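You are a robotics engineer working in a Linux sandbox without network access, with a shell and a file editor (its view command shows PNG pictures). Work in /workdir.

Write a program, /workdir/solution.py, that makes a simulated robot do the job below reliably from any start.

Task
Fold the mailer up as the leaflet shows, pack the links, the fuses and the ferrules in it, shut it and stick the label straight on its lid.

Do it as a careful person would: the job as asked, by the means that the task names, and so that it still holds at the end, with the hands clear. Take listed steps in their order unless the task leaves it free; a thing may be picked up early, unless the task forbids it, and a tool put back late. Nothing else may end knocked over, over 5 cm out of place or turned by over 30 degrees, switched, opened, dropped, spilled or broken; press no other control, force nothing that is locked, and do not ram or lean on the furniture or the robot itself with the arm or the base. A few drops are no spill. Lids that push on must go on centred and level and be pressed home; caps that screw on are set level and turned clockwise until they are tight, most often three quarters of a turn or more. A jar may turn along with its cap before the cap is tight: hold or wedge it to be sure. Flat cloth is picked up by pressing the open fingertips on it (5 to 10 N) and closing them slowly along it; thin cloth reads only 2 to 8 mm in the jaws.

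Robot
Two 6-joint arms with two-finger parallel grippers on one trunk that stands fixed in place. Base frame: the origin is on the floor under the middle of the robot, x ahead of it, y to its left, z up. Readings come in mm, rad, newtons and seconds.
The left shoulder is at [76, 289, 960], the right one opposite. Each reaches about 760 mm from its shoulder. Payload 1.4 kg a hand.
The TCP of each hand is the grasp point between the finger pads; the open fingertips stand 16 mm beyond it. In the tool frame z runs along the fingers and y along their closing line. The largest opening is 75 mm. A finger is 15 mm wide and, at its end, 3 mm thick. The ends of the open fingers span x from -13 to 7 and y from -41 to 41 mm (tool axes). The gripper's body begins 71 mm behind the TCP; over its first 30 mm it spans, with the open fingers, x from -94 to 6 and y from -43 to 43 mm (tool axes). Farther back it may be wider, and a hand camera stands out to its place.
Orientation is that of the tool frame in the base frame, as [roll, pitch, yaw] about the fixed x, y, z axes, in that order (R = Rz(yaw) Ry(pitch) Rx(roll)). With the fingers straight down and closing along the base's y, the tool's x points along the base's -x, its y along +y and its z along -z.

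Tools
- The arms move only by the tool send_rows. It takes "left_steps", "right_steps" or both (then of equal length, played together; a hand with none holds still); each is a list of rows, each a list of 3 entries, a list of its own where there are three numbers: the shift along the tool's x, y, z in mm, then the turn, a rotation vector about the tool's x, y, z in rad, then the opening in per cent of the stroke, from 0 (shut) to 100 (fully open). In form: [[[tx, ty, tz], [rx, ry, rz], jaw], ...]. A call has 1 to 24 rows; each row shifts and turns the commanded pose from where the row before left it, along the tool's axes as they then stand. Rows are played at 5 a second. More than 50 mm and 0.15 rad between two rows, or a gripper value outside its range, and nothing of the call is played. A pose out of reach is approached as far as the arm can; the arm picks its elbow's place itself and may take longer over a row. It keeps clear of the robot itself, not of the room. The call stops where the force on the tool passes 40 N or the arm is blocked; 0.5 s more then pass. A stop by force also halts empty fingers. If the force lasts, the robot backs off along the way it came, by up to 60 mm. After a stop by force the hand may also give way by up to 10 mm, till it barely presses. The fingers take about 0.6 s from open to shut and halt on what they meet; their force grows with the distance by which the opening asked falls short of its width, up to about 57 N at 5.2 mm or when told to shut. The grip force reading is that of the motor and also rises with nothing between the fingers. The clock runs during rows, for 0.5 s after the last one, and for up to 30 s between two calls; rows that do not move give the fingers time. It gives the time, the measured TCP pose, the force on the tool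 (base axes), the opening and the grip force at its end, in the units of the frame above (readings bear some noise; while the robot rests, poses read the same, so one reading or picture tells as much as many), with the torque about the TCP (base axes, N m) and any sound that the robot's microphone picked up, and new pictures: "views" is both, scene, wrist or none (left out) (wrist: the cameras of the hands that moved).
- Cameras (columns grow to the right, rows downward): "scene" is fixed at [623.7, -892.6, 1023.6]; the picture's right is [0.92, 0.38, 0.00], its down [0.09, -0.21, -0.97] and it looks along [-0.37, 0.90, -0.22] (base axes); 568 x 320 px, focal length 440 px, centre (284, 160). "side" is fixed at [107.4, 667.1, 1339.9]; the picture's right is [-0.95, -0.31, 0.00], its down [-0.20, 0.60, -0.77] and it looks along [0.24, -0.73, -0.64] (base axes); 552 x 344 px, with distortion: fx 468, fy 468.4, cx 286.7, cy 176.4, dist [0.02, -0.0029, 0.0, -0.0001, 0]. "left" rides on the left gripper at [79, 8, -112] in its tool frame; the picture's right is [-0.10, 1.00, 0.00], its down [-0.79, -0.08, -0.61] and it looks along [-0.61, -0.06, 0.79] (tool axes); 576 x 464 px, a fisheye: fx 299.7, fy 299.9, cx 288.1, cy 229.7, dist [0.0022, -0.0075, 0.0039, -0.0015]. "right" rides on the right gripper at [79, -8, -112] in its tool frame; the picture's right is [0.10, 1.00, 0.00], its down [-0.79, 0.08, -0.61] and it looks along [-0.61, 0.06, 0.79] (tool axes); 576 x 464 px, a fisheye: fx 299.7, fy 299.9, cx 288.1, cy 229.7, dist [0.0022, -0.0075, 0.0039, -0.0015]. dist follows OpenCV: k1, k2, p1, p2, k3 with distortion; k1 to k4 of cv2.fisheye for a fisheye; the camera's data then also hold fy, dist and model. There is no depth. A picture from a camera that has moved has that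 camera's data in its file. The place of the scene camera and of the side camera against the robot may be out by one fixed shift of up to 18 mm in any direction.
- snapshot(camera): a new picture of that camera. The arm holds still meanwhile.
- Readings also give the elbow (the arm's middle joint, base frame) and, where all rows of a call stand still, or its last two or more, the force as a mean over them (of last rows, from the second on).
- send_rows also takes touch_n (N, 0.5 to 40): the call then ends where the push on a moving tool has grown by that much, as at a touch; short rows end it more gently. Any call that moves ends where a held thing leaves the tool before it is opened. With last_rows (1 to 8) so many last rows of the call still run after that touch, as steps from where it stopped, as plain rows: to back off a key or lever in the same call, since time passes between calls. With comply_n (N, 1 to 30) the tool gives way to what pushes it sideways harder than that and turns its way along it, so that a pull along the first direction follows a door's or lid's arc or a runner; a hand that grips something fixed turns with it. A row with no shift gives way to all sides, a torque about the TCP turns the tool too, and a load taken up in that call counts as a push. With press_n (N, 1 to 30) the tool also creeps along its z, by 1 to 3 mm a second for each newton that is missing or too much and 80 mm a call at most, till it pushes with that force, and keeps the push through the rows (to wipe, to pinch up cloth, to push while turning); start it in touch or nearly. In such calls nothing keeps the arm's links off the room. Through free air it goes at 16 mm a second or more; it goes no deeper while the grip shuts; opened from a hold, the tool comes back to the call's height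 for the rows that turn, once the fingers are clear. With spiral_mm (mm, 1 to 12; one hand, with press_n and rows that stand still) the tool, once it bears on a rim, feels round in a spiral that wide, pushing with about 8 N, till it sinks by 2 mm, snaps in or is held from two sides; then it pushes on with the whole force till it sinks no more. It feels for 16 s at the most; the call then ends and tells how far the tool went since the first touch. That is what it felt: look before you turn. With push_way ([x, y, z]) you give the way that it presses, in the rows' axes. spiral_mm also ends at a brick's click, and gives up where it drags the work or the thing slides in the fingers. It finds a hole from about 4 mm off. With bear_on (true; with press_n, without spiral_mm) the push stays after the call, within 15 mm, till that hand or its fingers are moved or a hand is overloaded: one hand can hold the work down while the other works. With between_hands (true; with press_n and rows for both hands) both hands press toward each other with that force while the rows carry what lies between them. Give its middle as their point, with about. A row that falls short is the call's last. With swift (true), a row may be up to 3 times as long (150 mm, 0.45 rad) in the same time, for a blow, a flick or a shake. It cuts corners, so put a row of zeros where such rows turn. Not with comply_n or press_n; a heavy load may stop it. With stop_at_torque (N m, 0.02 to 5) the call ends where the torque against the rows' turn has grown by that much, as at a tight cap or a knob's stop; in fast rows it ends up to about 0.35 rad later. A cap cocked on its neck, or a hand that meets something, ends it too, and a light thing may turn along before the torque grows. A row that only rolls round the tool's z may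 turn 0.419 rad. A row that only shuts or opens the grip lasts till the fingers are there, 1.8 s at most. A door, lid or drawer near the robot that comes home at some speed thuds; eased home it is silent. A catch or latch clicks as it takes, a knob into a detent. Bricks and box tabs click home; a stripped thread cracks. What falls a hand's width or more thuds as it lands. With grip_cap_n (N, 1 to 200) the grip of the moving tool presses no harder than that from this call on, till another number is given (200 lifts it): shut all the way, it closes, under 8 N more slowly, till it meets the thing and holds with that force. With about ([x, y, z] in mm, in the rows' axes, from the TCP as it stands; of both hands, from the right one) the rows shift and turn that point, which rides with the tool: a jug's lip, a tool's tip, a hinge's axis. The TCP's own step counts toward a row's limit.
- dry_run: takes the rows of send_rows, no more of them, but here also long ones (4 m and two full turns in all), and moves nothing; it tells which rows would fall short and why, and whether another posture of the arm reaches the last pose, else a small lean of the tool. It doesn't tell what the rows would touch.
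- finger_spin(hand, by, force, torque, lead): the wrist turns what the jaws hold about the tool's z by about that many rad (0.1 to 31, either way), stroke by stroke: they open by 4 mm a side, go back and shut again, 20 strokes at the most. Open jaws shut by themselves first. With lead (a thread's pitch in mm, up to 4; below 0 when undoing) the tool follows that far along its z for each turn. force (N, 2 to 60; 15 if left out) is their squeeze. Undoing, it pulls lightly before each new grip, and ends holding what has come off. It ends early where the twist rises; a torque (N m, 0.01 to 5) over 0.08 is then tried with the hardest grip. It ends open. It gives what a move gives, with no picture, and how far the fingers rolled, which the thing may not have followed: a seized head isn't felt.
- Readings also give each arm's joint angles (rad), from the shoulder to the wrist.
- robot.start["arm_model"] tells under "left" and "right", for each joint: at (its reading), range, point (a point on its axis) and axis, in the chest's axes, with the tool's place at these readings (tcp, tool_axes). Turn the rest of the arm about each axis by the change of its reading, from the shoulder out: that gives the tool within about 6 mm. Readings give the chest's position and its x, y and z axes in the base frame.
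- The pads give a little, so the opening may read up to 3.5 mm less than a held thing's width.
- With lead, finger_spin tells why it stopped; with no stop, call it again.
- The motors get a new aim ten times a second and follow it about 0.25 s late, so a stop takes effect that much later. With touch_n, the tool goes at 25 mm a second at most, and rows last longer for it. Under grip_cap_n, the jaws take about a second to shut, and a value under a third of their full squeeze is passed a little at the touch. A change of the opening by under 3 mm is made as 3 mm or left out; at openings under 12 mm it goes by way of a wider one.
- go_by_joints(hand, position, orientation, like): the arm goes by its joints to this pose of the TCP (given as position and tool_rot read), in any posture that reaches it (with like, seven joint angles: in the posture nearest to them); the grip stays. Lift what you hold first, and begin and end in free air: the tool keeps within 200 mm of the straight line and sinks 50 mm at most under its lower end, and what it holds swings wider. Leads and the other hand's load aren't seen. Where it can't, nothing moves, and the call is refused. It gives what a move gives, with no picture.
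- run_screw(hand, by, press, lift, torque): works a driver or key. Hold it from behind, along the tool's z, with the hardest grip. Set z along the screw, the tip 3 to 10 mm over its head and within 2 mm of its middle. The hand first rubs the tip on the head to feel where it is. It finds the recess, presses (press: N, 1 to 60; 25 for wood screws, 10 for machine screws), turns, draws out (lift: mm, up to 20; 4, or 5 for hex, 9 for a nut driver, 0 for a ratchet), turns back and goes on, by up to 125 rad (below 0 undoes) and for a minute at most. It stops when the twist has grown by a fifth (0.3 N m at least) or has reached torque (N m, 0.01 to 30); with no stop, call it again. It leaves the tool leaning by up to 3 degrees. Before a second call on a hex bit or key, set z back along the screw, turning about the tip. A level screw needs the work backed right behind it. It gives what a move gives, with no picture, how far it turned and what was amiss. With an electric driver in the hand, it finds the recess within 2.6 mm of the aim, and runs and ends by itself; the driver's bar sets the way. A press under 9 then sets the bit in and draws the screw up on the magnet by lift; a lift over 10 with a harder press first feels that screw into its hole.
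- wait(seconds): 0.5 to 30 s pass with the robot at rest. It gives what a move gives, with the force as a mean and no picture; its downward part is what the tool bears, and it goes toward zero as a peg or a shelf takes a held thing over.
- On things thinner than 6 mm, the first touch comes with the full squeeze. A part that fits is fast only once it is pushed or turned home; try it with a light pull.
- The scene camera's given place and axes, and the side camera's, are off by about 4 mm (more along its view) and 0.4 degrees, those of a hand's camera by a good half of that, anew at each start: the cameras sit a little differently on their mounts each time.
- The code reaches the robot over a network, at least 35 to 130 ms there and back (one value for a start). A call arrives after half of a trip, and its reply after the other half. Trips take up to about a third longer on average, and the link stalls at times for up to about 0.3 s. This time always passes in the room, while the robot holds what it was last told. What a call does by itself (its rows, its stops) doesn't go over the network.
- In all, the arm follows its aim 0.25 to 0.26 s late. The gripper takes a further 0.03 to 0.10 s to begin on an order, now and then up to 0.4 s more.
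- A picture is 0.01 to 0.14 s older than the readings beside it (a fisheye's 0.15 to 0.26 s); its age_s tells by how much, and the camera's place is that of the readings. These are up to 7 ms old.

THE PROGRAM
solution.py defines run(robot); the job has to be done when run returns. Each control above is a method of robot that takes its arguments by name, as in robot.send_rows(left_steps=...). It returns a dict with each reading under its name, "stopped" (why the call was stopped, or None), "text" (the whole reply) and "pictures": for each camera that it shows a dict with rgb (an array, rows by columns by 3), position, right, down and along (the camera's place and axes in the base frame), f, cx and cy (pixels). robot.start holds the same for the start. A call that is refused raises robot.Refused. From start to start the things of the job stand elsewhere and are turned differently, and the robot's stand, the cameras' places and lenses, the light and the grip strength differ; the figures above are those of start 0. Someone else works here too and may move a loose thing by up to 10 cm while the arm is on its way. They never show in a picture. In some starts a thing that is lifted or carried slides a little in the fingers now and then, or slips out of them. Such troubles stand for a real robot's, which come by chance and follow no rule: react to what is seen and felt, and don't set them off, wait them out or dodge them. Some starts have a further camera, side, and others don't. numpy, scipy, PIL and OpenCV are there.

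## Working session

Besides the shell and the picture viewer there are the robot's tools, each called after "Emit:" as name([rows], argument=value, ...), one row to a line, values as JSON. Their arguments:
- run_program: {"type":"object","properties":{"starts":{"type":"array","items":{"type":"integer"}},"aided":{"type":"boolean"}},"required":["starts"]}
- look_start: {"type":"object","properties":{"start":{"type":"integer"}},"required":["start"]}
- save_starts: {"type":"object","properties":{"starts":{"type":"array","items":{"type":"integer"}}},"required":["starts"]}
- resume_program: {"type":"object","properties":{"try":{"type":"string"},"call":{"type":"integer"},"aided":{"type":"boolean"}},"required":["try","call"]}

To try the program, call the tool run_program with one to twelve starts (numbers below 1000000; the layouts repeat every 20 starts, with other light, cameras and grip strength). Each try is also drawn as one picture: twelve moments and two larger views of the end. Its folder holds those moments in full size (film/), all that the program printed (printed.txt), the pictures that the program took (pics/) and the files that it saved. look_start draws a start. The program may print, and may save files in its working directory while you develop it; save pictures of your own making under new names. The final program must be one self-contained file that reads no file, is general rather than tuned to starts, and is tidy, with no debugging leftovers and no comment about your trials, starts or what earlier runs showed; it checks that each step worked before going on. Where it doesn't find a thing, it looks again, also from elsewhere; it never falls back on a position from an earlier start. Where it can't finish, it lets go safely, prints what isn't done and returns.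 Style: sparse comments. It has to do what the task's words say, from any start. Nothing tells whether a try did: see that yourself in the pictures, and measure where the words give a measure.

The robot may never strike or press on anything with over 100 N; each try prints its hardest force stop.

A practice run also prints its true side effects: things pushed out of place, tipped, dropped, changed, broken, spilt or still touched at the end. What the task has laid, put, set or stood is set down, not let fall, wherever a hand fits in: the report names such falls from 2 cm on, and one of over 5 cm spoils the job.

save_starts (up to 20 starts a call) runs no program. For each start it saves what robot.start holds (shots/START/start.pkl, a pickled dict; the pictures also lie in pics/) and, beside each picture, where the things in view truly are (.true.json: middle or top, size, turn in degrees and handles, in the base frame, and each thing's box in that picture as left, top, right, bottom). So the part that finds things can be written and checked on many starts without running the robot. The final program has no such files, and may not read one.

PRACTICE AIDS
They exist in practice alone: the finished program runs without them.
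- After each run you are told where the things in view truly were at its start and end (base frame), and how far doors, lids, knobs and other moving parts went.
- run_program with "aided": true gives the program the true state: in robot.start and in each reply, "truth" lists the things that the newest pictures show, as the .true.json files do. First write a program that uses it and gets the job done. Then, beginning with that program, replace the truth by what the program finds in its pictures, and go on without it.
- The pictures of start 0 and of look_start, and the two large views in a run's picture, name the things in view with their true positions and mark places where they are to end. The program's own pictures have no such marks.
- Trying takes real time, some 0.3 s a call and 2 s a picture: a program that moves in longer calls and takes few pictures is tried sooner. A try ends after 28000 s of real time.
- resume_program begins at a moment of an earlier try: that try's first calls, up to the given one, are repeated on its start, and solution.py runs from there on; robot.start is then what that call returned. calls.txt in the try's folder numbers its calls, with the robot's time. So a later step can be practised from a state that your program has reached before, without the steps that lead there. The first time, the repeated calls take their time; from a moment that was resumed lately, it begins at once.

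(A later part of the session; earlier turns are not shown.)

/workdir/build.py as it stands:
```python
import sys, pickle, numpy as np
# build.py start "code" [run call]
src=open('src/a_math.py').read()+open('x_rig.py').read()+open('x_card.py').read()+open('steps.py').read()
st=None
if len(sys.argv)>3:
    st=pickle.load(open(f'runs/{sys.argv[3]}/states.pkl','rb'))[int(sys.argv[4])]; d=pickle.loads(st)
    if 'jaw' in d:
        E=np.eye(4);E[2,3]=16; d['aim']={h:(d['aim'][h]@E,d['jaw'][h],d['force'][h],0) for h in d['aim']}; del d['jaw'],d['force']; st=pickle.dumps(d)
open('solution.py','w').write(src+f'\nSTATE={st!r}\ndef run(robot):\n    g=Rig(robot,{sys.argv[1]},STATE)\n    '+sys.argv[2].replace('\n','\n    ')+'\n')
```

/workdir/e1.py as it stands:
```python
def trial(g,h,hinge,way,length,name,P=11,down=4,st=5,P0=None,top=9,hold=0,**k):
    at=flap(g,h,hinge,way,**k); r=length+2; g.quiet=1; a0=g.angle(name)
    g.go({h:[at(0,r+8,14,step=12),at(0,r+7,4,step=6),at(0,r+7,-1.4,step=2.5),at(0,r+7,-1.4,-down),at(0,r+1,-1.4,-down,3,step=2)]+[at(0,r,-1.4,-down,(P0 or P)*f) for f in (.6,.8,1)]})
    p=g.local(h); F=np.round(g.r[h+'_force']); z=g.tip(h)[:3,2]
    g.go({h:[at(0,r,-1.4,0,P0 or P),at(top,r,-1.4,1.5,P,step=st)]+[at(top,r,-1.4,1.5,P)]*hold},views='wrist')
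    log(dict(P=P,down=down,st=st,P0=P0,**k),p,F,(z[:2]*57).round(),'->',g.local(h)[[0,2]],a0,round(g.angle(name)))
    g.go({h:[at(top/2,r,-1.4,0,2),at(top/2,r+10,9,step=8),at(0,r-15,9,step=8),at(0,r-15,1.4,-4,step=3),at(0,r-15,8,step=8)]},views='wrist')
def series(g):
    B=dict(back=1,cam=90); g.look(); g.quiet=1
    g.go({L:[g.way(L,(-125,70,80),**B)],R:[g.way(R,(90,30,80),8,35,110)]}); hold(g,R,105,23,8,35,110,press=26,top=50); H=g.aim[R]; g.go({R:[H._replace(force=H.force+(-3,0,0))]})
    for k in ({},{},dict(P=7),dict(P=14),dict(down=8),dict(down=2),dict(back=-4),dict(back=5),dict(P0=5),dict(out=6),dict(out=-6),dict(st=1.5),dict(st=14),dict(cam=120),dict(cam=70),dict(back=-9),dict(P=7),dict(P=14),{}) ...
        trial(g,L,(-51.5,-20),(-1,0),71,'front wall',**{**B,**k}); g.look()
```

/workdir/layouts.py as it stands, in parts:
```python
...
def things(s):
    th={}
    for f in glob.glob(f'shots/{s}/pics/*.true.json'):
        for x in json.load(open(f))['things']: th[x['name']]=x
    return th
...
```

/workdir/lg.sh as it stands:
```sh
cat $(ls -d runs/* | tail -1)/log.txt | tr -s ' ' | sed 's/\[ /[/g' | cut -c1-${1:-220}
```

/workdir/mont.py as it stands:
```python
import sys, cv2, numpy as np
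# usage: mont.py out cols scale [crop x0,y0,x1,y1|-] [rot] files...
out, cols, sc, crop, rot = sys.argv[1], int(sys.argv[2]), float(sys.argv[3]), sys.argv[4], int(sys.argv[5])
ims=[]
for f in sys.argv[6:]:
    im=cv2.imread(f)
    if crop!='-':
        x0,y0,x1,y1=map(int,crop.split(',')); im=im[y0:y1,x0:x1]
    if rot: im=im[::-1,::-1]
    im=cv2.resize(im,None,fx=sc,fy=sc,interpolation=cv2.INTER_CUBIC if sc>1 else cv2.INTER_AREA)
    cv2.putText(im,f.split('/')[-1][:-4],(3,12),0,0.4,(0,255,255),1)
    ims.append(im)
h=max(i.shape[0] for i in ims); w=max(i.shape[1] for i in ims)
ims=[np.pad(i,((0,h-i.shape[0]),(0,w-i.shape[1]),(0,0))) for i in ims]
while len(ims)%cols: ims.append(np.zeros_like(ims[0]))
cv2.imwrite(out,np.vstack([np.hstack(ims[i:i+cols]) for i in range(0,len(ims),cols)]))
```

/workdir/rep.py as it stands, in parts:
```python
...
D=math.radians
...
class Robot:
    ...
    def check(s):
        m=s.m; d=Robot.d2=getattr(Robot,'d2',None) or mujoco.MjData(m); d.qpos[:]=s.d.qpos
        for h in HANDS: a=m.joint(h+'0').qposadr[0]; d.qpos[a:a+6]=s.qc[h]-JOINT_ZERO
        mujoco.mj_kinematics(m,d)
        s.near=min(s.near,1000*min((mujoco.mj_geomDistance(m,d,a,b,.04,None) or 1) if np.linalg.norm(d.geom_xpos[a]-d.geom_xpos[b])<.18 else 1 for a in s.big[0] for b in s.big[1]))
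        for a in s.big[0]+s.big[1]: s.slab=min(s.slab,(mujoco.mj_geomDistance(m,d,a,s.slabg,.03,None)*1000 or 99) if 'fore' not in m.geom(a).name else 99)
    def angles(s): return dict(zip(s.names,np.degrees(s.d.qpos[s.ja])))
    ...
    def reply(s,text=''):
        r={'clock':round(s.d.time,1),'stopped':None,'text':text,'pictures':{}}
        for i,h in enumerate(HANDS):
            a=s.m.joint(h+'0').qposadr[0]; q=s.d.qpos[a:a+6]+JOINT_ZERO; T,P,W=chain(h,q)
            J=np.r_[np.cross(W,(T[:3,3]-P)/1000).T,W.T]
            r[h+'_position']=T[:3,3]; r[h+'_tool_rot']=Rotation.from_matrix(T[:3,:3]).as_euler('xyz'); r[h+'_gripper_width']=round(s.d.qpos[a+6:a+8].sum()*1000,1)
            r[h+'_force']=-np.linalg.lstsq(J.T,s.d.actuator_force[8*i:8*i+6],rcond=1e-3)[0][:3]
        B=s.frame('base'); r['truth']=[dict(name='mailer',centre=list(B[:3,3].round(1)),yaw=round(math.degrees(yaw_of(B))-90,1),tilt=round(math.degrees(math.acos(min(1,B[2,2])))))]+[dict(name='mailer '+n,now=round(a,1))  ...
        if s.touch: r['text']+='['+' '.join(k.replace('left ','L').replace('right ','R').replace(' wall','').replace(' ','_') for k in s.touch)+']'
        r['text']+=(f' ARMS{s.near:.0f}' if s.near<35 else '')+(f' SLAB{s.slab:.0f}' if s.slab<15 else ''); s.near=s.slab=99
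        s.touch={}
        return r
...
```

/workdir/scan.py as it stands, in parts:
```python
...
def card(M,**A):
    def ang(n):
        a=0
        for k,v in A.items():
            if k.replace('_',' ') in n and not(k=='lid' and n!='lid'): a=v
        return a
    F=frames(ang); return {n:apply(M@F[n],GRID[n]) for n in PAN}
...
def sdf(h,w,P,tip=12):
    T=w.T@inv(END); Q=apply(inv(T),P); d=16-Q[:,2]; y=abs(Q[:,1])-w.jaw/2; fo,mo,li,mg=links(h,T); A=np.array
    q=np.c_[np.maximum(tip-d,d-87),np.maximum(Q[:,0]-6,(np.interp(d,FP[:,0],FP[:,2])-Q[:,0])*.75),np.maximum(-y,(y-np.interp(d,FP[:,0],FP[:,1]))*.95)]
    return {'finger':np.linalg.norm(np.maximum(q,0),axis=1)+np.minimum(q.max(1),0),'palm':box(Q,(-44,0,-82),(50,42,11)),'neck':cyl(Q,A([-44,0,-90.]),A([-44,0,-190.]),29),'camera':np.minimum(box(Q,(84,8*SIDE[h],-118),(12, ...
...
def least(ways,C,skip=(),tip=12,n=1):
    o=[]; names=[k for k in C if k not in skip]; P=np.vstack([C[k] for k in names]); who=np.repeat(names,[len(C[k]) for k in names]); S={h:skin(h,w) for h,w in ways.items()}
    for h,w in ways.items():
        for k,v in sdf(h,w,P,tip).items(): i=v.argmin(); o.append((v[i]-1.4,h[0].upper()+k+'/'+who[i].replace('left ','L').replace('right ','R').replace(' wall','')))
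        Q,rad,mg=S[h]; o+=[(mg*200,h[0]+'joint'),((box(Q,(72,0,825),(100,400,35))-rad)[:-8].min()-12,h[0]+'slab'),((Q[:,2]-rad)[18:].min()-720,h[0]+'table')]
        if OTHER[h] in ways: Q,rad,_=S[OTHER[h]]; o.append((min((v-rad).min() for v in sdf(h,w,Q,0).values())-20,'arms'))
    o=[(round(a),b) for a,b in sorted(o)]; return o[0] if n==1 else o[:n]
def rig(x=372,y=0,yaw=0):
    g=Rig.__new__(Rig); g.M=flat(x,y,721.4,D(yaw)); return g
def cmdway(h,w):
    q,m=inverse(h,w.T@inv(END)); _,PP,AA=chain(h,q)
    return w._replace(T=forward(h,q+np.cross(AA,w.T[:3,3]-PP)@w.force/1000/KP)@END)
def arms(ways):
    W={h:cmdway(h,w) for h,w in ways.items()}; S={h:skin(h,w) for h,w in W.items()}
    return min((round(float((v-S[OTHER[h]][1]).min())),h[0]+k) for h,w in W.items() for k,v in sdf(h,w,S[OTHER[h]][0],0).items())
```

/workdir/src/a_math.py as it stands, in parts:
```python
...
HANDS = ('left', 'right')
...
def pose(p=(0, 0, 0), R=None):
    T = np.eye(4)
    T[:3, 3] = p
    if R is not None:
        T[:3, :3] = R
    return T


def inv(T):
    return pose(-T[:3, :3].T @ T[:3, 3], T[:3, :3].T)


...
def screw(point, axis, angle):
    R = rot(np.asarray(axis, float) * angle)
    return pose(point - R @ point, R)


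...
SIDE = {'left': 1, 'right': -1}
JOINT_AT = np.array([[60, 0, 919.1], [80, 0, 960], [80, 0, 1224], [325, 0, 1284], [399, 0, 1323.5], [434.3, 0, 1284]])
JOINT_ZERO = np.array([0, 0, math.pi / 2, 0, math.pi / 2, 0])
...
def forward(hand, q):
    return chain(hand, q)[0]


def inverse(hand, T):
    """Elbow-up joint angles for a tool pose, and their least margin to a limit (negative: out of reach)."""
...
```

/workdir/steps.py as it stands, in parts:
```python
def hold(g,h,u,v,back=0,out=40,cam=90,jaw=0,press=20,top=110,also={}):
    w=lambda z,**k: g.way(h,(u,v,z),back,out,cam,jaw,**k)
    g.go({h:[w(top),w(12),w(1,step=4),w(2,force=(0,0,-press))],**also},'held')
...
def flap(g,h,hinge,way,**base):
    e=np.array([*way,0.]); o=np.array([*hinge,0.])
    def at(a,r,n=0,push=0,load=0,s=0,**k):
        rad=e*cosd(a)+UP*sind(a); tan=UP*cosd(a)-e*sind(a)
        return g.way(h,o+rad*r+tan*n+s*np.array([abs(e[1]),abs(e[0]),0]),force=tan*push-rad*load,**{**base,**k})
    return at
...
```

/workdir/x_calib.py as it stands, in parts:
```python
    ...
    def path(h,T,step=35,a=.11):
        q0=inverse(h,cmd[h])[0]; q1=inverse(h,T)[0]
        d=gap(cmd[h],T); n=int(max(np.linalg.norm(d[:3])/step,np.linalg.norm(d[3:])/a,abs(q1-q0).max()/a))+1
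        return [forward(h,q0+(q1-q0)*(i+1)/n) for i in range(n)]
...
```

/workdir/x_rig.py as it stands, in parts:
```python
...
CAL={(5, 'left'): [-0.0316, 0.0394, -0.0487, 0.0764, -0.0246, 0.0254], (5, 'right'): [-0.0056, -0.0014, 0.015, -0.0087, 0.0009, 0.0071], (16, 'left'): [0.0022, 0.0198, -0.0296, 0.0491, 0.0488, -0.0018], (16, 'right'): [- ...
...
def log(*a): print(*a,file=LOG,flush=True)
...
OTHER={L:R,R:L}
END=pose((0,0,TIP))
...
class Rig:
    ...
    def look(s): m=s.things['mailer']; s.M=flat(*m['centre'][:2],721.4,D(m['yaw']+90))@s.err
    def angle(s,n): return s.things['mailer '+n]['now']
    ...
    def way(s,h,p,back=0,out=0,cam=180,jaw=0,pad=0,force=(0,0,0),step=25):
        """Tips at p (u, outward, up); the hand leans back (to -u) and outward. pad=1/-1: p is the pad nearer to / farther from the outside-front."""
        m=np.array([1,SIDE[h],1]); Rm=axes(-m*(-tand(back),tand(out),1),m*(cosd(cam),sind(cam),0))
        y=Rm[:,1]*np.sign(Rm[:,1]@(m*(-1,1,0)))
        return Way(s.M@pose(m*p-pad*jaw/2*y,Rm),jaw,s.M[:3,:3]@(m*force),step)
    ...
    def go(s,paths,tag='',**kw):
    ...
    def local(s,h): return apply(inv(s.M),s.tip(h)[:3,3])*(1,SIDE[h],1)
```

```bash
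cd /workdir && cat > fitcap.py <<'E'
exec(open('src/a_math.py').read()); import pickle
from scipy.optimize import least_squares
np.set_printoptions(precision=0,suppress=True,linewidth=150)
def linkT(h,T):
    q=inverse(h,T)[0]; s=SIDE[h]; ways=np.array([[0,0,-s],[0,1,0],[0,1,0],[0,1,0],[0,0,s],[-s,0,0]],float); A=pose((0,300*s,0)); out=[]
    for at,w,a in zip(JOINT_AT,ways,q-JOINT_ZERO): A=A@screw(at,w,a); out.append(A@np.diag([1,s,1,1]))
    out[5]=T@np.diag([1,s,1,1]); return np.array(out)
B=[b for b in pickle.load(open('st/bound.pkl','rb')) if b[2] and 'other' in b[4]]
TL=np.array([linkT('left',T if h=='left' else np.array(A)) for h,T,A,*_ in B]); TR=np.array([linkT('right',T if h=='right' else np.array(A)) for h,T,A,*_ in B]); J=np.array([b[3] for b in B])/2
def segd(p,q,a,b):
    u,v,w=q-p,b-a,p-a; d=lambda x,y:(x*y).sum(-1); A,Bb,C,Dd,E=d(u,u)+1e-6,d(u,v),d(v,v)+1e-6,d(u,w),d(v,w)
    s=np.clip((Bb*E-C*Dd)/(A*C-Bb*Bb+1e-6),0,1); t=np.clip((Bb*s+E)/C,0,1); s=np.clip((Bb*t-Dd)/A,0,1); return np.linalg.norm(w+s[...,None]*u-t[...,None]*v,axis=-1)
INIT=[(2,140,0,1284,325,0,1284,32),(2,80,0,1224,140,0,1284,35),(3,325,0,1284,399,0,1330,30),(3,399,0,1320,399,0,1365,33),(4,399,0,1284,434,0,1284,32),(5,-44,0,-90,-44,0,-150,30),(5,-44,-25,-85,-44,25,-85,25),(5,-80,-30,-82,-80,30,-82,15),(5,-8,-30,-82,-8,30,-82,15),(5,84,8,-118,20,4,-118,15),(6,0,3,10,-25,12,-55,10),(7,0,3,10,-25,12,-55,10)]
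def world(X,T,j,li):
    P=[]
    for x,l in zip(X,li):
        E=np.broadcast_to(x[:6].reshape(2,3),(len(T),2,3)).copy()
        if l>5: E[...,1]=(E[...,1]+j[:,None])*(1 if l==6 else -1)
        M=T[:,min(l,5)]; P.append(np.einsum('nij,nkj->nki',M[:,:3,:3],E)+M[:,None,:3,3])
    return np.stack(P,1)
def gaps(x,li,TL=TL,TR=TR,J=J):
    X=x.reshape(-1,7); A=world(X,TL,J[:,0],li)[:,:,None]; C=world(X,TR,J[:,1],li)[:,None]
    return (segd(A[...,0,:],A[...,1,:],C[...,0,:],C[...,1,:])-X[:,6,None]-X[:,6]).reshape(len(TL),-1)
if __name__=='__main__':
    li=[i[0] for i in INIT]; x0=np.array([i[1:] for i in INIT],float).ravel(); x=x0
    for tau in (10,5,2,.7):
        f=lambda x:np.r_[(lambda G:(G*(w:=np.exp(-(G-G.min(1,keepdims=True))/tau))).sum(1)/w.sum(1))(gaps(x,li)),(x-x0)*.08]
        x=least_squares(f,x,loss='soft_l1',f_scale=3,max_nfev=14).x; print(np.percentile(gaps(x,li).min(1),[0,2,10,50,90,98,100]))
    print(np.c_[li,x.reshape(-1,7),np.bincount(np.ravel(np.divmod(gaps(x,li).argmin(1),len(li))),minlength=len(li))]); pickle.dump((x,li),open('st/caps.pkl','wb'))
E
time python3 fitcap.py
```

```text
[-24. -17. -14.  -9.  -2.   2.  10.]
[-20. -10.  -7.  -3.   3.   7.  14.]
[-15.  -8.  -5.  -1.   5.   9.  14.]
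[-13.  -7.  -4.  -0.   5.   9.  14.]
[[   2.  146.   39. 1280.  335.   -6. 1288.   42.   57.]
 [   2.   80.   -0. 1224.  140.    0. 1284.   35.    0.]
 [   3.  338.   -7. 1259.  387.   -4. 1357.   27.  133.]
 [   3.  391.    5. 1325.  407.    4. 1355.   31.  243.]
 [   4.  405.   -9. 1298.  425.   -1. 1271.   20.   42.]
 [   5. -100.    2. -109.  -84.  -16. -118.    1.   16.]
 [   5.  -40.  -46.  -79.  -24.   30.  -81.    4.   18.]
 [   5.  -91.  -65.  -57.  -97.   57.  -72.    3.  203.]
 [   5.   -3.  -69.  -58.   23.   27.  -74.    1.   34.]
 [   5.   96.    4. -127.   16.   -0. -108.    5.   17.]
 [   6.    4.   14.   29.  -30.    5.  -46.    3.   12.]
 [   7.   -4.   -2.   -0.  -22.   27.  -66.    1.   21.]]
real	0m45.064s
user	0m42.773s
sys	0m6.585s
```

```bash
cd /workdir && python3 - <<'E'
s=open('scan.py').read()
s=s[:s.index('def arms(ways)')]+'''def arms(ways,start=0):
    from fitcap import armgap
    return armgap({h:forward(h,inverse(h,cmdway(h,w).T@inv(END))[0]-CAL[start,h]) for h,w in ways.items()},{h:w.jaw for h,w in ways.items()})
'''
s=s.replace("        if OTHER[h] in ways: Q,rad,_=S[OTHER[h]]; o.append((min((v-rad).min() for v in sdf(h,w,Q,0).values())-20,'arms'))\n","    if len(ways)>1: o.append((arms(ways)[0]-15,'arms'))\n")
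open('scan.py','w').write(s)
s=open('fitcap.py').read()
s=s.replace("if __name__","""def armgap(T,jaw):
    G=gaps(CX,CL,linkT('left',T['left'])[None],linkT('right',T['right'])[None],np.array([[jaw['left'],jaw['right']]])/2)[0]; return round(G.min()),divmod(int(G.argmin()),len(CL))
CX,CL=pickle.load(open('st/caps.pkl','rb'))
if __name__""").replace("np.set_printoptions(precision=0,suppress=True,linewidth=150)\n","")
open('fitcap.py','w').write(s)
s=open('rep.py').read()
a=s.index("        s.near=min(s.near,1000*min("); b=s.index("        for a in s.big[0]+s.big[1]: s.slab")
s=s[:a]+"        from fitcap import armgap\n        s.near=min(s.near,armgap({h:forward(h,s.qc[h]) for h in HANDS},s.jaw)[0])\n"+s[b:]
s=s.replace("if s.near<35","if s.near<30")
open('rep.py','w').write(s)
E
cat > t.py <<'E'
from scan import *
P=lambda pv,a,rr=73,F=1: flap(g,L,(-51.5,pv),(-1,0),cam=90)(a,rr,-1.4,(-4 if a==0 else 1.5)*F,(11 if a<40 else 7)*F,back=1+.35*max(a-8,0))
g=rig(368,10,0); H=g.way(R,(26,13,2),-12,22,90,force=(0,0,-20))
for W in (P(-10,0),P(-10,35),P(-10,70),P(-10,70,96,0)): print(arms({L:W,R:H}),arms({L:W,R:H},16))
print(arms({L:P(4,0),R:g.way(R,(18,8,2),0,38,110,force=(-3,0,-22))},16))
g=rig(378,18,8); res=[]
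for pv in (60,40,20,0,-20,-45):
 for hu in (60,80,100):
  for hb in (-10,0,10):
   for ho in (15,25,35,48):
    for hc in (60,90,120,150):
      H=g.way(R,(hu,-pv+3,2),hb,ho,hc,force=(-3,0,-26)); mg=inverse(R,cmdway(R,H).T@inv(END))[1]
      if mg>.15: res.append((arms({L:P(pv,0),R:H},5),pv,hu,hb,ho,hc,round(mg,2)))
res.sort(reverse=True)
for x in res[:6]: print(x)
E
python3 t.py
```

```text
(24, (10, 8)) (19, (10, 8))
(32, (10, 6)) (34, (10, 6))
(25, (10, 7)) (37, (10, 7))
(31, (2, 1)) (25, (2, 1))
(-9, (3, 0))
((47, (2, 1)), -45, 100, 10, 48, 150, np.float64(0.79))
((46, (2, 1)), -20, 100, 10, 48, 150, np.float64(0.77))
((45, (2, 1)), 0, 100, 10, 48, 150, np.float64(0.75))
((43, (2, 1)), 40, 100, 10, 48, 150, np.float64(0.71))
((43, (2, 1)), 20, 100, 10, 48, 150, np.float64(0.73))
((42, (2, 1)), 60, 100, 10, 48, 150, np.float64(0.68))
```

```bash
cd /workdir && cat layouts.py | head -22; python3 - <<'E'
from layouts import *
import json,os
for s in range(20):
    T=things(s); m=T['mailer']; c=json.load(open(f'shots/{s}/pics/000_scene.json'))
    f=lambda n:[round(x) for x in T[n]['centre'][:2]] if n in T else None
    print(s,f('mailer'),round(m['yaw']+90),'links',f('links'),'label',f('label'),'cam',[round(x) for x in c['position']],'side' if os.path.exists(f'shots/{s}/pics/000_side.json') else '')
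E
```

```text
import json,glob,numpy as np,cv2
from flatfit import HALF
def things(s):
    th={}
    for f in glob.glob(f'shots/{s}/pics/*.true.json'):
        for x in json.load(open(f))['things']: th[x['name']]=x
    return th
if __name__=='__main__':
    print({k:{a:b for a,b in v.items() if a!='box'} for k,v in things(0).items() if not k.startswith('mailer ') })
    ims=[]
    for s in range(20):
        th=things(s); im=np.full((300,420,3),255,np.uint8); px=lambda P:np.int32(np.c_[210-P[:,1]*.38,300-P[:,0]*.38])
        def poly(P,c,yaw,col):
            a=np.radians(yaw); R=np.array([[np.cos(a),-np.sin(a)],[np.sin(a),np.cos(a)]]); cv2.polylines(im,[px(np.array(P,float)@R.T+c[:2])],True,col,1,cv2.LINE_AA)
        H=[p for p in HALF if p]; m=th['mailer']; poly(H+[(u,-v) for u,v in H[::-1]],m['centre'],m['yaw']+90,(0,100,200))
        for k,t in th.items():
            if k.startswith('mailer') or 'size' not in t or 'centre' not in t: continue
            a,b=t['size'][0]/2,t['size'][1]/2; poly([(a,b),(-a,b),(-a,-b),(a,-b)],t['centre'],t.get('yaw',0),(0,0,0))
        cv2.line(im,(0,int(300-172*.38)),(420,int(300-172*.38)),(200,200,200))
        for y in (300,-300): cv2.circle(im,tuple(px(np.array([[60,y]]))[0].tolist()),int(495*.38),(200,255,200))
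        cv2.putText(im,str(s),(4,16),0,.6,(0,0,255)); cv2.rectangle(im,(0,0),(419,299),(0,0,0)); ims.append(im)
    cv2.imwrite('v/a.png',np.vstack([np.hstack(ims[i:i+4]) for i in range(0,20,4)]))
0 [279, 31] -21 links [483, -191] label [397, 340] cam [624, -893, 1024] side
1 [307, -41] 13 links [493, -207] label [393, 342] cam [388, 884, 1110] side
2 [270, -45] -22 links [463, -273] label [396, 298] cam [121, 788, 1058] side
3 [246, 37] -14 links [511, -176] label [377, 401] cam [720, -802, 1041] side
4 [412, 105] 25 links [583, -169] label [474, 366] cam [132, 764, 1186] side
5 [351, 0] 10 links [543, -144] label [442, 405] cam [126, -880, 1088] side
6 [301, 89] 2 links [503, -129] label [403, 416] cam [74, 811, 1166] side
7 [414, -27] -5 links [561, -272] label [486, 326] cam [407, 940, 1050] side
8 [301, 21] 1 links [514, -378] label [445, 427] cam [340, 888, 1044] side
9 [366, -40] 21 links [618, -279] label [498, 264] cam [151, -947, 1073] side
10 [333, 52] 32 links [489, -227] label [377, 363] cam [195, 800, 1203] side
11 [290, -90] 17 links [505, -209] label [378, 376] cam [604, 789, 1265] side
12 [424, 65] -17 links [577, -173] label [494, 417] cam [108, 806, 1097] side
13 [317, -21] 22 links [535, -149] label [433, 360] cam [319, 791, 1249] side
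14 [377, -18] 11 links [598, -155] label [485, 410] cam [52, -1093, 1234] side
15 [354, -14] 20 links [528, -247] label [451, 272] cam [71, -831, 1208] side
16 [324, 10] 3 links [565, -179] label [441, 424] cam [207, 817, 1229] side
17 [381, 100] 27 links [594, -335] label [446, 469] cam [291, 926, 1181] side
18 [373, -69] 7 links [608, -224] label [484, 376] cam [295, 836, 1258] side
19 [256, 53] 29 links [487, -166] label [385, 390] cam [236, 930, 1096] side
```

```bash
cd /workdir && python3 mont.py v/a.png 2 1.3 - 0 shots/3/pics/000_scene.png shots/3/pics/000_side.png shots/2/pics/000_scene.png shots/19/pics/000_scene.png
```

```text
(no output)
```

View /workdir/v/a.png

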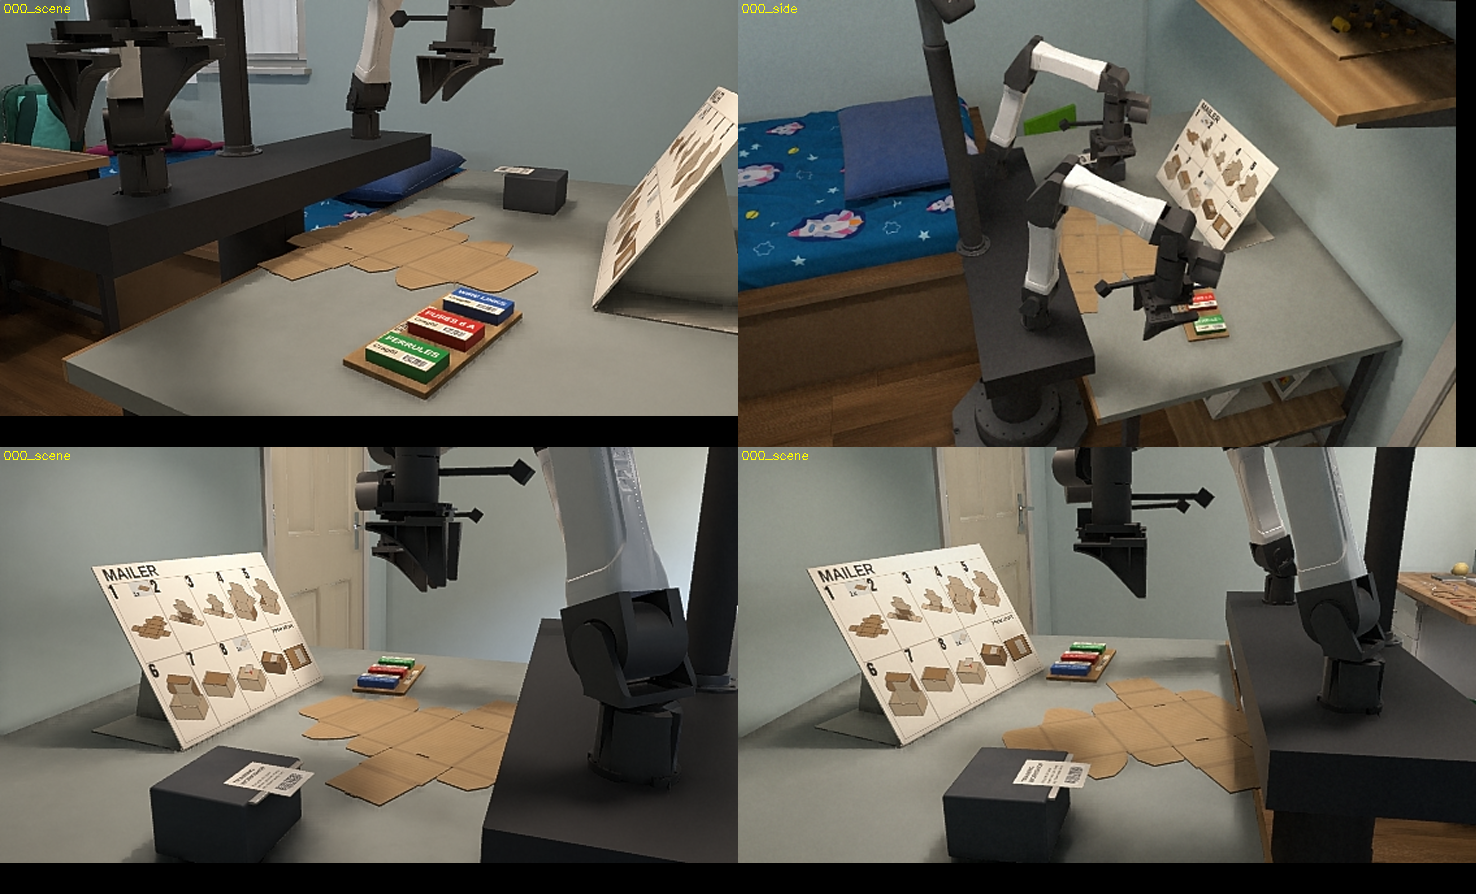

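```bash
cd /workdir && python3 - <<'E'
import json,numpy as np
np.set_printoptions(precision=0,suppress=True)
for s,pts,tops in ((3,[(593,307),(608,225)],[None,(722,87)]),(2,[(181,303),(323,234)],[(92,120),(261,106)]),(19,[(163,301),(305,220)],[(69,122),(241,97)])):
    c=json.load(open(f'shots/{s}/pics/000_scene.json')); o=np.array(c['position'])
    ray=lambda p:np.array(c['along'])+(p[0]/1.3-c['cx'])/c['f']*np.array(c['right'])+(p[1]/1.3-c['cy'])/c['f']*np.array(c['down'])
    F=[o+ray(p)*(720-o[2])/ray(p)[2] for p in pts]; e=(F[1]-F[0])/np.linalg.norm(F[1]-F[0])
    print(s,F,[o+ray(t)*((f-o)@e)/(ray(t)@e) for f,t in zip(F,tops) if t])
E
```

```text
3 [array([621., -52., 720.]), array([576., 365., 720.])] [array([732., 381., 990.])]
2 [array([652., 118., 720.]), array([ 602., -302.,  720.])] [array([802., 100., 989.]), array([ 750., -319.,  989.])]
19 [array([664., 186., 720.]), array([ 556., -253.,  720.])] [array([803., 152., 985.]), array([ 701., -289.,  985.])]
```

```bash
cd /workdir
python3 - <<'E'
s=open('e1.py').read()
s=s[:s.index('def series')]+'''def series(g):
    B=dict(back=0,out=2); g.look(); g.quiet=1
    g.go({L:[g.way(L,(0,150,80),**B),g.way(L,(0,238,50),**B)],R:[g.way(R,(0,30,80),0,35,110)]}); hold(g,R,0,20,0,35,110,press=26,top=50)
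    for k in ({},dict(P=7),dict(P=15),dict(P=5),dict(down=8),dict(down=1),dict(out=-4),dict(out=8),dict(P0=5),dict(back=7),dict(back=-7),dict(st=1.5),dict(st=14),dict(cam=150),dict(out=-9),dict(out=14),dict(P=15),dict(back=15),dict(P=7),{}):
        trial(g,L,(0,159),(0,1),71,'left inner wall',**{**B,'top':10,**k}); g.look()
'''
s=s.replace("a0=g.angle(name)","S=lambda:round(sum(g.angle('left '+n) for n in ('inner wall','wall top','outer wall')),1); a0=S()").replace("a0,round(g.angle(name)))","a0,S())").replace("g.local(h)[[0,2]]","g.local(h)[1:]")
open('e1.py','w').write(s)
E
cat e1.py >> steps.py; python3 d.py "
r,g=begin(x=378,y=18,yaw=8); r.shot=lambda *a:0; series(g)" | grep -E "ARMS|SLAB|LIMIT|reach|^\{" | cut -c1-170 | grep -oE "ARMS-?[0-9]+|SLAB-?[0-9]+|LIMIT.*|[0-9.]+$" | tr '\n' ' ' | cut -c1-500;  python3 build.py 5 "series(g)" 011_start5 7; cp steps_keep.py steps.py
```

```text
10.7 8.8 10.7 8.3 10.7 10.7 11.0 10.8 10.6 9.8 10.3 10.5 11.3 10.1 10.8 10.6 10.5 9.1 8.8 10.7 
```

Emit:
resume_program(try="011_start5", call=7, aided=true)

```text
start 5: the program ran to its end; ended at 207 s after 62 calls; force stops 0; side effects: mb box is still touched; picture: runs/048_start5/film.png
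truly, at the start (base frame, mm): mailer middle [351.0, 0.0, 721.0], turned -80.0 degrees; links middle [543.0, -144.0, 737.0], turned -4.0 degrees; mailer inside top [355.0, 1.0, 723.0], turned -80.0 degrees; fuses middle [537.0, -222.0, 737.0], turned -4.0 degrees; ferrules middle [531.0, -300.0, 737.0], turned -4.0 degrees; label middle [442.0, 405.0, 795.0], turned -91.0 degrees; mailer left front ear middle [249.0, 86.0, 721.0], turned to -0.0 degrees (shut 90.0, open 0.0); mailer left outer wall middle [330.0, 117.0, 721.0], turned to -0.0 degrees (shut 90.0, open 0.0); mailer front wall middle [266.0, -15.0, 721.0], turned to 0.0 degrees (shut 90.0, open 0.0); mailer left wall top middle [323.0, 156.0, 721.0], turned to -0.0 degrees (shut 90.0, open 0.0); mailer left inner wall middle [317.0, 193.0, 721.0], turned to -0.0 degrees (shut 90.0, open 0.0); mailer left back ear middle [417.0, 117.0, 721.0], turned to 0.0 degrees (shut 90.0, open 0.0); mailer back wall middle [437.0, 16.0, 721.0], turned to -0.0 degrees (shut 90.0, open 0.0); mailer right front ear middle [285.0, -116.0, 721.0], turned to -0.0 degrees (shut 90.0, open 0.0); mailer right outer wall middle [372.0, -117.0, 721.0], turned to -0.0 degrees (shut 90.0, open 0.0); mailer left lid wing middle [503.0, 127.0, 721.0], turned to 0.0 degrees (shut 90.0, open 0.0)
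truly, at the end (base frame, mm): mailer middle [380.0, 7.0, 721.0], turned -82.0 degrees; links middle [543.0, -145.0, 737.0], turned -4.0 degrees; mailer inside top [384.0, 8.0, 723.0], turned -82.0 degrees; fuses middle [537.0, -222.0, 737.0], turned -4.0 degrees; ferrules middle [531.0, -300.0, 737.0], turned -4.0 degrees; label middle [442.0, 405.0, 795.0], turned -91.0 degrees; mailer left inner wall middle [353.0, 201.0, 722.0], turned to 0.0 degrees (shut 90.0, open 0.0); mailer left wall top middle [358.0, 164.0, 722.0], turned to -0.0 degrees (shut 90.0, open 0.0); mailer back wall middle [466.0, 20.0, 721.0], turned to 0.0 degrees (shut 90.0, open 0.0); mailer right outer wall middle [397.0, -110.0, 722.0], turned to 0.0 degrees (shut 90.0, open 0.0); mailer front wall middle [294.0, -5.0, 722.0], turned to 0.0 degrees (shut 90.0, open 0.0); mailer left outer wall middle [363.0, 125.0, 722.0], turned to 0.0 degrees (shut 90.0, open 0.0); mailer right back ear middle [479.0, -82.0, 722.0], turned to 0.0 degrees (shut 90.0, open 0.0); mailer right front ear middle [310.0, -106.0, 722.0], turned to 0.0 degrees (shut 90.0, open 0.0); mailer right wall top middle [402.0, -149.0, 722.0], turned to 0.0 degrees (shut 90.0, open 0.0); mailer left back ear middle [450.0, 121.0, 722.0], turned to 0.0 degrees (shut 90.0, open 0.0)
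truly, parts that move: mailer left front ear turns from 90 (shut) to 0 (open) degrees: -0 at the start, -0 to -0 on the way, 0 at the end; mailer left outer wall turns from 90 (shut) to 0 (open) degrees: -0 at the start, -0 to -0 on the way, 0 at the end; mailer front wall turns from 90 (shut) to 0 (open) degrees: 0 at the start, 0 to 0 on the way, 0 at the end; mailer left wall top turns from 90 (shut) to 0 (open) degrees: -0 at the start, -0.1 to 7.2 on the way, -0 at the end; mailer left inner wall turns from 90 (shut) to 0 (open) degrees: -0 at the start, -0 to 7.9 on the way, 0 at the end; mailer left back ear turns from 90 (shut) to 0 (open) degrees: 0 at the start, 0 to 0 on the way, 0 at the end; mailer back wall turns from 90 (shut) to 0 (open) degrees: -0 at the start, -0 to -0 on the way, 0 at the end; mailer right front ear turns from 90 (shut) to 0 (open) degrees: -0 at the start, -0 to -0 on the way, 0 at the end
```

```bash
cd /workdir && ./lg.sh 250 | sed "s/'//g; s/P0: None, //; s/st: 5, //; s/down: 4, //; s/back: 0, //; s/, out: 2//; s/P: 11, //"
```

```text
{P: 11} [-2.2 233.6 -3.7] [-3. 14. 2.] [-0. -2.] -> [231.7 13.7] 0.0 12.6
{P: 7} [4.8 201.7 -0.6] [-1. 1. 0.] [2. -8.] -> [195.1 18.6] 0.0 0.0
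{P: 15} [10.3 161.7 7.9] [-3. 0. 2.] [4. -17.] -> [157.9 27.6] 0.0 0.0
{P: 5} [0.7 211.5 -0.8] [-2. 2. 2.] [1. -6.] -> [205.5 16.9] 0.0 0.0
{down: 8} [8.5 181.8 -0.3] [-1. 0. 2.] [3. -12.] -> [176.9 22.6] 0.0 0.0
{down: 1} [7.4 178.6 8.7] [-0. 0. -1.] [3. -13.] -> [175.7 23.3] 0.0 0.0
{out: -4} [10.8 179.3 2.1] [-3. 0. 1.] [3. -7.] -> [174.8 19.7] 0.0 0.0
{out: 8} [6.9 183.8 7.6] [-1. 0. 0.] [3. -18.] -> [179.4 27.1] 0.0 0.0
{P0: 5} [-4. 235.3 -2.8] [-2. 7. 2.] [-1. -1.] -> [231. 16.4] 0.0 13.7
{back: 7} [-5.3 233.3 -1.6] [-0. 10. 0.] [6. -1.] -> [231.3 15.4] 1.5 14.1
{back: -7} [9.3 181.3 2.9] [-2. 1. 0.] [-4. -13.] -> [177.5 21.1] 0.0 0.0
{st: 1.5} [7. 183. 4.3] [-1. 1. 1.] [3. -12.] -> [178.7 22.8] 0.0 0.0
{st: 14} [-2.4 233.9 -2.1] [-1. 11. 3.] [-0. -2.] -> [183. 23.1] 0.0 2.2
{cam: 150} [-2.2 236.1 -3.4] [-4. 13. 1.] [-0. -1.] -> [233.4 17.1] 1.7 15.1
{out: -9} [-1. 233.1 -3. ] [1. 12. -1.] [-2. 9.] -> [231. 17.4] 1.2 14.6
{out: 14} [2.2 189.3 8.9] [-0. 0. -0.] [3. -23.] -> [183.9 29.8] 0.6 0.0
{P: 15} [-1.6 223.5 -2. ] [-1. 12. 0.] [0. -4.] -> [220.7 17.4] 0.0 14.8
{back: 15} [-4.1 233.2 -0.8] [-4. 13. 2.] [14. 0.] -> [231.6 15.2] 1.1 11.9
{P: 7} [3.8 200.2 0.9] [-1. 1. 0.] [2. -9.] -> [195.3 21.2] 0.0 0.0
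{P: 11} [8.5 180.4 5.6] [-1. 0. 0.] [3. -13.] -> [176.5 24.7] 0.0 0.0
```

```bash
cd /workdir && cat > e1.py <<'E'
def trial(g,h,u,P=10,down=4,st=5,land=14,top=10,**k):
    at=flap(g,h,(u,159),(0,1),**k); r=73; g.quiet=1; S=lambda:round(sum(g.angle('left '+n) for n in ('inner wall','wall top','outer wall')),1); a0=S()
    g.go({h:[at(0,r+land+2,14,step=12),at(0,r+land,4,step=6),at(0,r+land,-1.4,step=2.5),at(0,r+land,-1.4,-down)]}); p0=g.local(h)[1:]; F0=round(g.r[h+'_force'][2])
    g.go({h:[at(0,r+1,-1.4,-down,3,step=2)]}); p1=g.local(h)[1:]
    g.go({h:[at(0,r,-1.4,-down,P*f) for f in (.6,.8,1)]}); p=g.local(h)[1:]; F=np.int_(np.round(g.r[h+'_force'][1:]))
    g.go({h:[at(0,r,-1.4,0,P),at(top,r,-1.4,1.5,P,step=st)]},views='wrist')
    log(u,P,down,land,k,a0,p0,F0,p1,p,F,'->',g.local(h)[1:],S())
    g.go({h:[at(top/2,r,-1.4,0,2),at(top/2,r+10,9,step=8),at(0,r-15,9,step=8),at(0,r-15,1.4,-6,step=3)]+[at(0,r-15,1.4,-6)]*4+[at(0,r-15,8,step=8)]},views='wrist')
def series(g):
    B=dict(back=0,out=2); g.look(); g.quiet=1
    g.go({L:[g.way(L,(0,150,80),**B),g.way(L,(0,238,50),**B)],R:[g.way(R,(0,30,80),0,35,110)]}); hold(g,R,10,20,0,35,110,press=26,top=50)
    for u in (0,24):
      for k in ({},dict(land=7),dict(down=8),dict(down=1),dict(out=-5),dict(out=9),dict(P=6),dict(back=8),dict(back=-8),{}):
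        trial(g,L,u,**{**B,**k}); g.look()
E
cat e1.py >> steps.py; python3 build.py 5 "series(g)" 011_start5 7; cp steps_keep.py steps.py
```

```text
(no output)
```

Emit:
resume_program(try="011_start5", call=7, aided=true)

```text
start 5: the program ran to its end; ended at 261 s after 102 calls; force stops 0; side effects: mb box is still touched; picture: runs/049_start5/film.png
truly, at the start (base frame, mm): mailer middle [351.0, 0.0, 721.0], turned -80.0 degrees; links middle [543.0, -144.0, 737.0], turned -4.0 degrees; mailer inside top [355.0, 1.0, 723.0], turned -80.0 degrees; fuses middle [537.0, -222.0, 737.0], turned -4.0 degrees; ferrules middle [531.0, -300.0, 737.0], turned -4.0 degrees; label middle [442.0, 405.0, 795.0], turned -91.0 degrees; mailer left front ear middle [249.0, 86.0, 721.0], turned to -0.0 degrees (shut 90.0, open 0.0); mailer left outer wall middle [330.0, 117.0, 721.0], turned to -0.0 degrees (shut 90.0, open 0.0); mailer front wall middle [266.0, -15.0, 721.0], turned to 0.0 degrees (shut 90.0, open 0.0); mailer left wall top middle [323.0, 156.0, 721.0], turned to -0.0 degrees (shut 90.0, open 0.0); mailer left inner wall middle [317.0, 193.0, 721.0], turned to -0.0 degrees (shut 90.0, open 0.0); mailer left back ear middle [417.0, 117.0, 721.0], turned to 0.0 degrees (shut 90.0, open 0.0); mailer back wall middle [437.0, 16.0, 721.0], turned to -0.0 degrees (shut 90.0, open 0.0); mailer right front ear middle [285.0, -116.0, 721.0], turned to -0.0 degrees (shut 90.0, open 0.0); mailer right outer wall middle [372.0, -117.0, 721.0], turned to -0.0 degrees (shut 90.0, open 0.0); mailer left lid wing middle [503.0, 127.0, 721.0], turned to 0.0 degrees (shut 90.0, open 0.0)
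truly, at the end (base frame, mm): mailer middle [378.0, 17.0, 721.0], turned -82.0 degrees; links middle [543.0, -144.0, 737.0], turned -4.0 degrees; mailer inside top [382.0, 17.0, 723.0], turned -82.0 degrees; fuses middle [537.0, -222.0, 737.0], turned -4.0 degrees; ferrules middle [531.0, -300.0, 737.0], turned -4.0 degrees; label middle [442.0, 405.0, 795.0], turned -91.0 degrees; mailer left inner wall middle [352.0, 211.0, 721.0], turned to 0.1 degrees (shut 90.0, open 0.0); mailer left wall top middle [357.0, 173.0, 722.0], turned to -0.1 degrees (shut 90.0, open 0.0); mailer back wall middle [465.0, 28.0, 721.0], turned to 0.0 degrees (shut 90.0, open 0.0); mailer right outer wall middle [394.0, -101.0, 721.0], turned to 0.0 degrees (shut 90.0, open 0.0); mailer left outer wall middle [363.0, 134.0, 722.0], turned to 0.0 degrees (shut 90.0, open 0.0); mailer front wall middle [293.0, 5.0, 722.0], turned to 0.0 degrees (shut 90.0, open 0.0); mailer right back ear middle [477.0, -74.0, 722.0], turned to 0.0 degrees (shut 90.0, open 0.0); mailer right front ear middle [307.0, -97.0, 722.0], turned to 0.0 degrees (shut 90.0, open 0.0); mailer right wall top middle [400.0, -140.0, 722.0], turned to -0.0 degrees (shut 90.0, open 0.0); mailer left back ear middle [449.0, 130.0, 722.0], turned to 0.0 degrees (shut 90.0, open 0.0)
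truly, parts that move: mailer left front ear turns from 90 (shut) to 0 (open) degrees: -0 at the start, -0 to -0 on the way, 0 at the end; mailer left outer wall turns from 90 (shut) to 0 (open) degrees: -0 at the start, -0 to 0.3 on the way, 0 at the end; mailer front wall turns from 90 (shut) to 0 (open) degrees: 0 at the start, 0 to 0 on the way, 0 at the end; mailer left wall top turns from 90 (shut) to 0 (open) degrees: -0 at the start, -0.1 to 6.9 on the way, -0.1 at the end; mailer left inner wall turns from 90 (shut) to 0 (open) degrees: -0 at the start, -0 to 7.5 on the way, 0.1 at the end; mailer left back ear turns from 90 (shut) to 0 (open) degrees: 0 at the start, 0 to 0 on the way, 0 at the end; mailer back wall turns from 90 (shut) to 0 (open) degrees: -0 at the start, -0 to -0 on the way, 0 at the end; mailer right front ear turns from 90 (shut) to 0 (open) degrees: -0 at the start, -0 to -0 on the way, 0 at the end
```

```bash
cd /workdir && ./lg.sh 250 | sed "s/'//g; s/back: 0, //; s/out: 2//"
```

```text
0 10 4 14 {} 0.0 [246.6 -4.4] 3 [236.2 -4.2] [233.9 -3.7] [11 4] -> [232.2 12.3] 11.4
0 10 4 7 {} 0.0 [238.5 -4.2] 5 [236. -4.1] [233.8 -3.6] [12 4] -> [232. 13.1] 11.9
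0 10 8 14 {} 0.0 [245.5 -4.8] 8 [238.3 -4.5] [233.7 -4.1] [11 7] -> [232. 12.4] 11.3
0 10 1 14 {} 0.0 [243.6 -2.5] 2 [235.4 -2. ] [233.2 -1.9] [11 1] -> [182.5 20.6] 1.6
0 10 4 14 {out: -5} -0.1 [244.1 -3.9] 4 [235.5 -3.7] [233.3 -3.3] [12 3] -> [231.2 14.7] 12.8
0 10 4 14 {out: 9} 0.0 [244.1 -4.4] 5 [237. -4.] [234.7 -3.7] [12 4] -> [233. 13.8] 12.3
0 6 4 14 {} 0.0 [245.5 -4.2] 4 [237. -4.] [235.8 -3.7] [8 2] -> [233.6 14.3] 12.6
0 10 4 14 {back: 8, } 0.0 [245.7 -2.8] 5 [236.3 -2.4] [233.9 -2.2] [11 5] -> [232.5 13.4] 10.7
0 10 4 14 {back: -8, } 0.0 [243.1 -3.8] 4 [236.5 -3.5] [234.3 -3.5] [11 4] -> [182.3 20.4] 2.3
0 10 4 14 {} 0.0 [246.4 -4.4] 5 [236.5 -3.3] [234.2 -3.3] [12 4] -> [232.3 13.8] 12.0
24 10 4 14 {} 0.0 [245.4 -4.8] 4 [234.2 -4.3] [232.1 -4.3] [11 5] -> [229.4 14. ] 13.5
24 10 4 7 {} -0.1 [238. -4.8] 3 [233.8 -3.9] [231.3 -3.7] [12 4] -> [229.3 14.8] 13.7
24 10 8 14 {} 0.0 [246.3 -5.1] 7 [242. -4.9] [231.6 -4.7] [10 7] -> [229.3 13.7] 13.2
24 10 1 14 {} 0.0 [244.6 -2.1] 1 [233.1 -1.9] [230.8 -1.7] [11 1] -> [181.7 20.4] 1.6
24 10 4 14 {out: -5} 0.0 [243.3 -4.3] 3 [233.3 -3.9] [231. -3.8] [11 1] -> [229.1 13.9] 13.1
24 10 4 14 {out: 9} -0.1 [242.8 -4.8] 4 [233.8 -4.4] [231.3 -4.2] [11 4] -> [229.5 14.1] 13.6
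24 6 4 14 {} 0.0 [244. -4.7] 3 [233.5 -4. ] [232.3 -4.3] [7 4] -> [230.2 14.3] 13.1
24 10 4 14 {back: 8, } 0.0 [243.9 -3.5] 5 [233.3 -2.7] [230.6 -2.3] [11 4] -> [228.8 14. ] 11.9
24 10 4 14 {back: -8, } 0.0 [242.5 -4.2] 5 [233.1 -3.8] [230.9 -4. ] [12 2] -> [179.9 20.7] 2.4
24 10 4 14 {} 0.0 [244.1 -4.7] 3 [233.1 -3.7] [231. -3.7] [11 3] -> [228.4 15.7] 14.4
```

```bash
cd /workdir
cat > t.py <<'E'
from scan import *
for x1,yaw in ((300,10),(300,0),(350,0)):
  g=rig(x1,0,yaw); res=[]
  for th in (55,):
    C=card(g.M@screw(np.array([-51.5,0,0]),np.array([0,-1.,0]),D(th)),front_wall=th,left_back_ear=45)
    for hu in (-68,-78):
     for hv in (40,65):
      for hb in (-12,-5,2,10):
       for ho in (35,48,60):
        for hc in (70,90,110):
          H=g.way(R,(hu,hv,2),hb,ho,hc,force=(0,0,-16)); s=least({R:H},C,skip=('front wall','right front ear'))
          s=min(s,[x for x in least({R:cmdway(R,H)},{'base':C['base']},n=20) if 'slab' in x[1] or 'joint' in x[1]][0])
          res.append((s,hu,hv,hb,ho,hc))
  res.sort(reverse=True); print(x1,yaw,res[:4])
E
python3 t.py
```

```text
300 10 [((12, 'Rpalm/back'), -78, 65, -5, 35, 110), ((11, 'Rpalm/Router'), -68, 65, -5, 35, 90), ((10, 'Rpalm/Router'), -68, 65, 2, 48, 110), ((9, 'Rmotor/lid'), -78, 40, -12, 35, 90)]
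300 0 [((2, 'Rpalm/Router'), -68, 65, -12, 35, 90), ((2, 'Rpalm/Router'), -68, 40, -12, 35, 90), ((-1, 'rslab'), -78, 40, -12, 35, 90), ((-2, 'rslab'), -78, 65, -12, 35, 90)]
350 0 [((19, 'Rpalm/Router'), -78, 65, -5, 35, 90), ((19, 'Rpalm/Router'), -78, 40, -5, 35, 90), ((16, 'Rfinger/base'), -68, 65, 2, 35, 110), ((16, 'Rfinger/base'), -68, 40, 2, 35, 110)]
```

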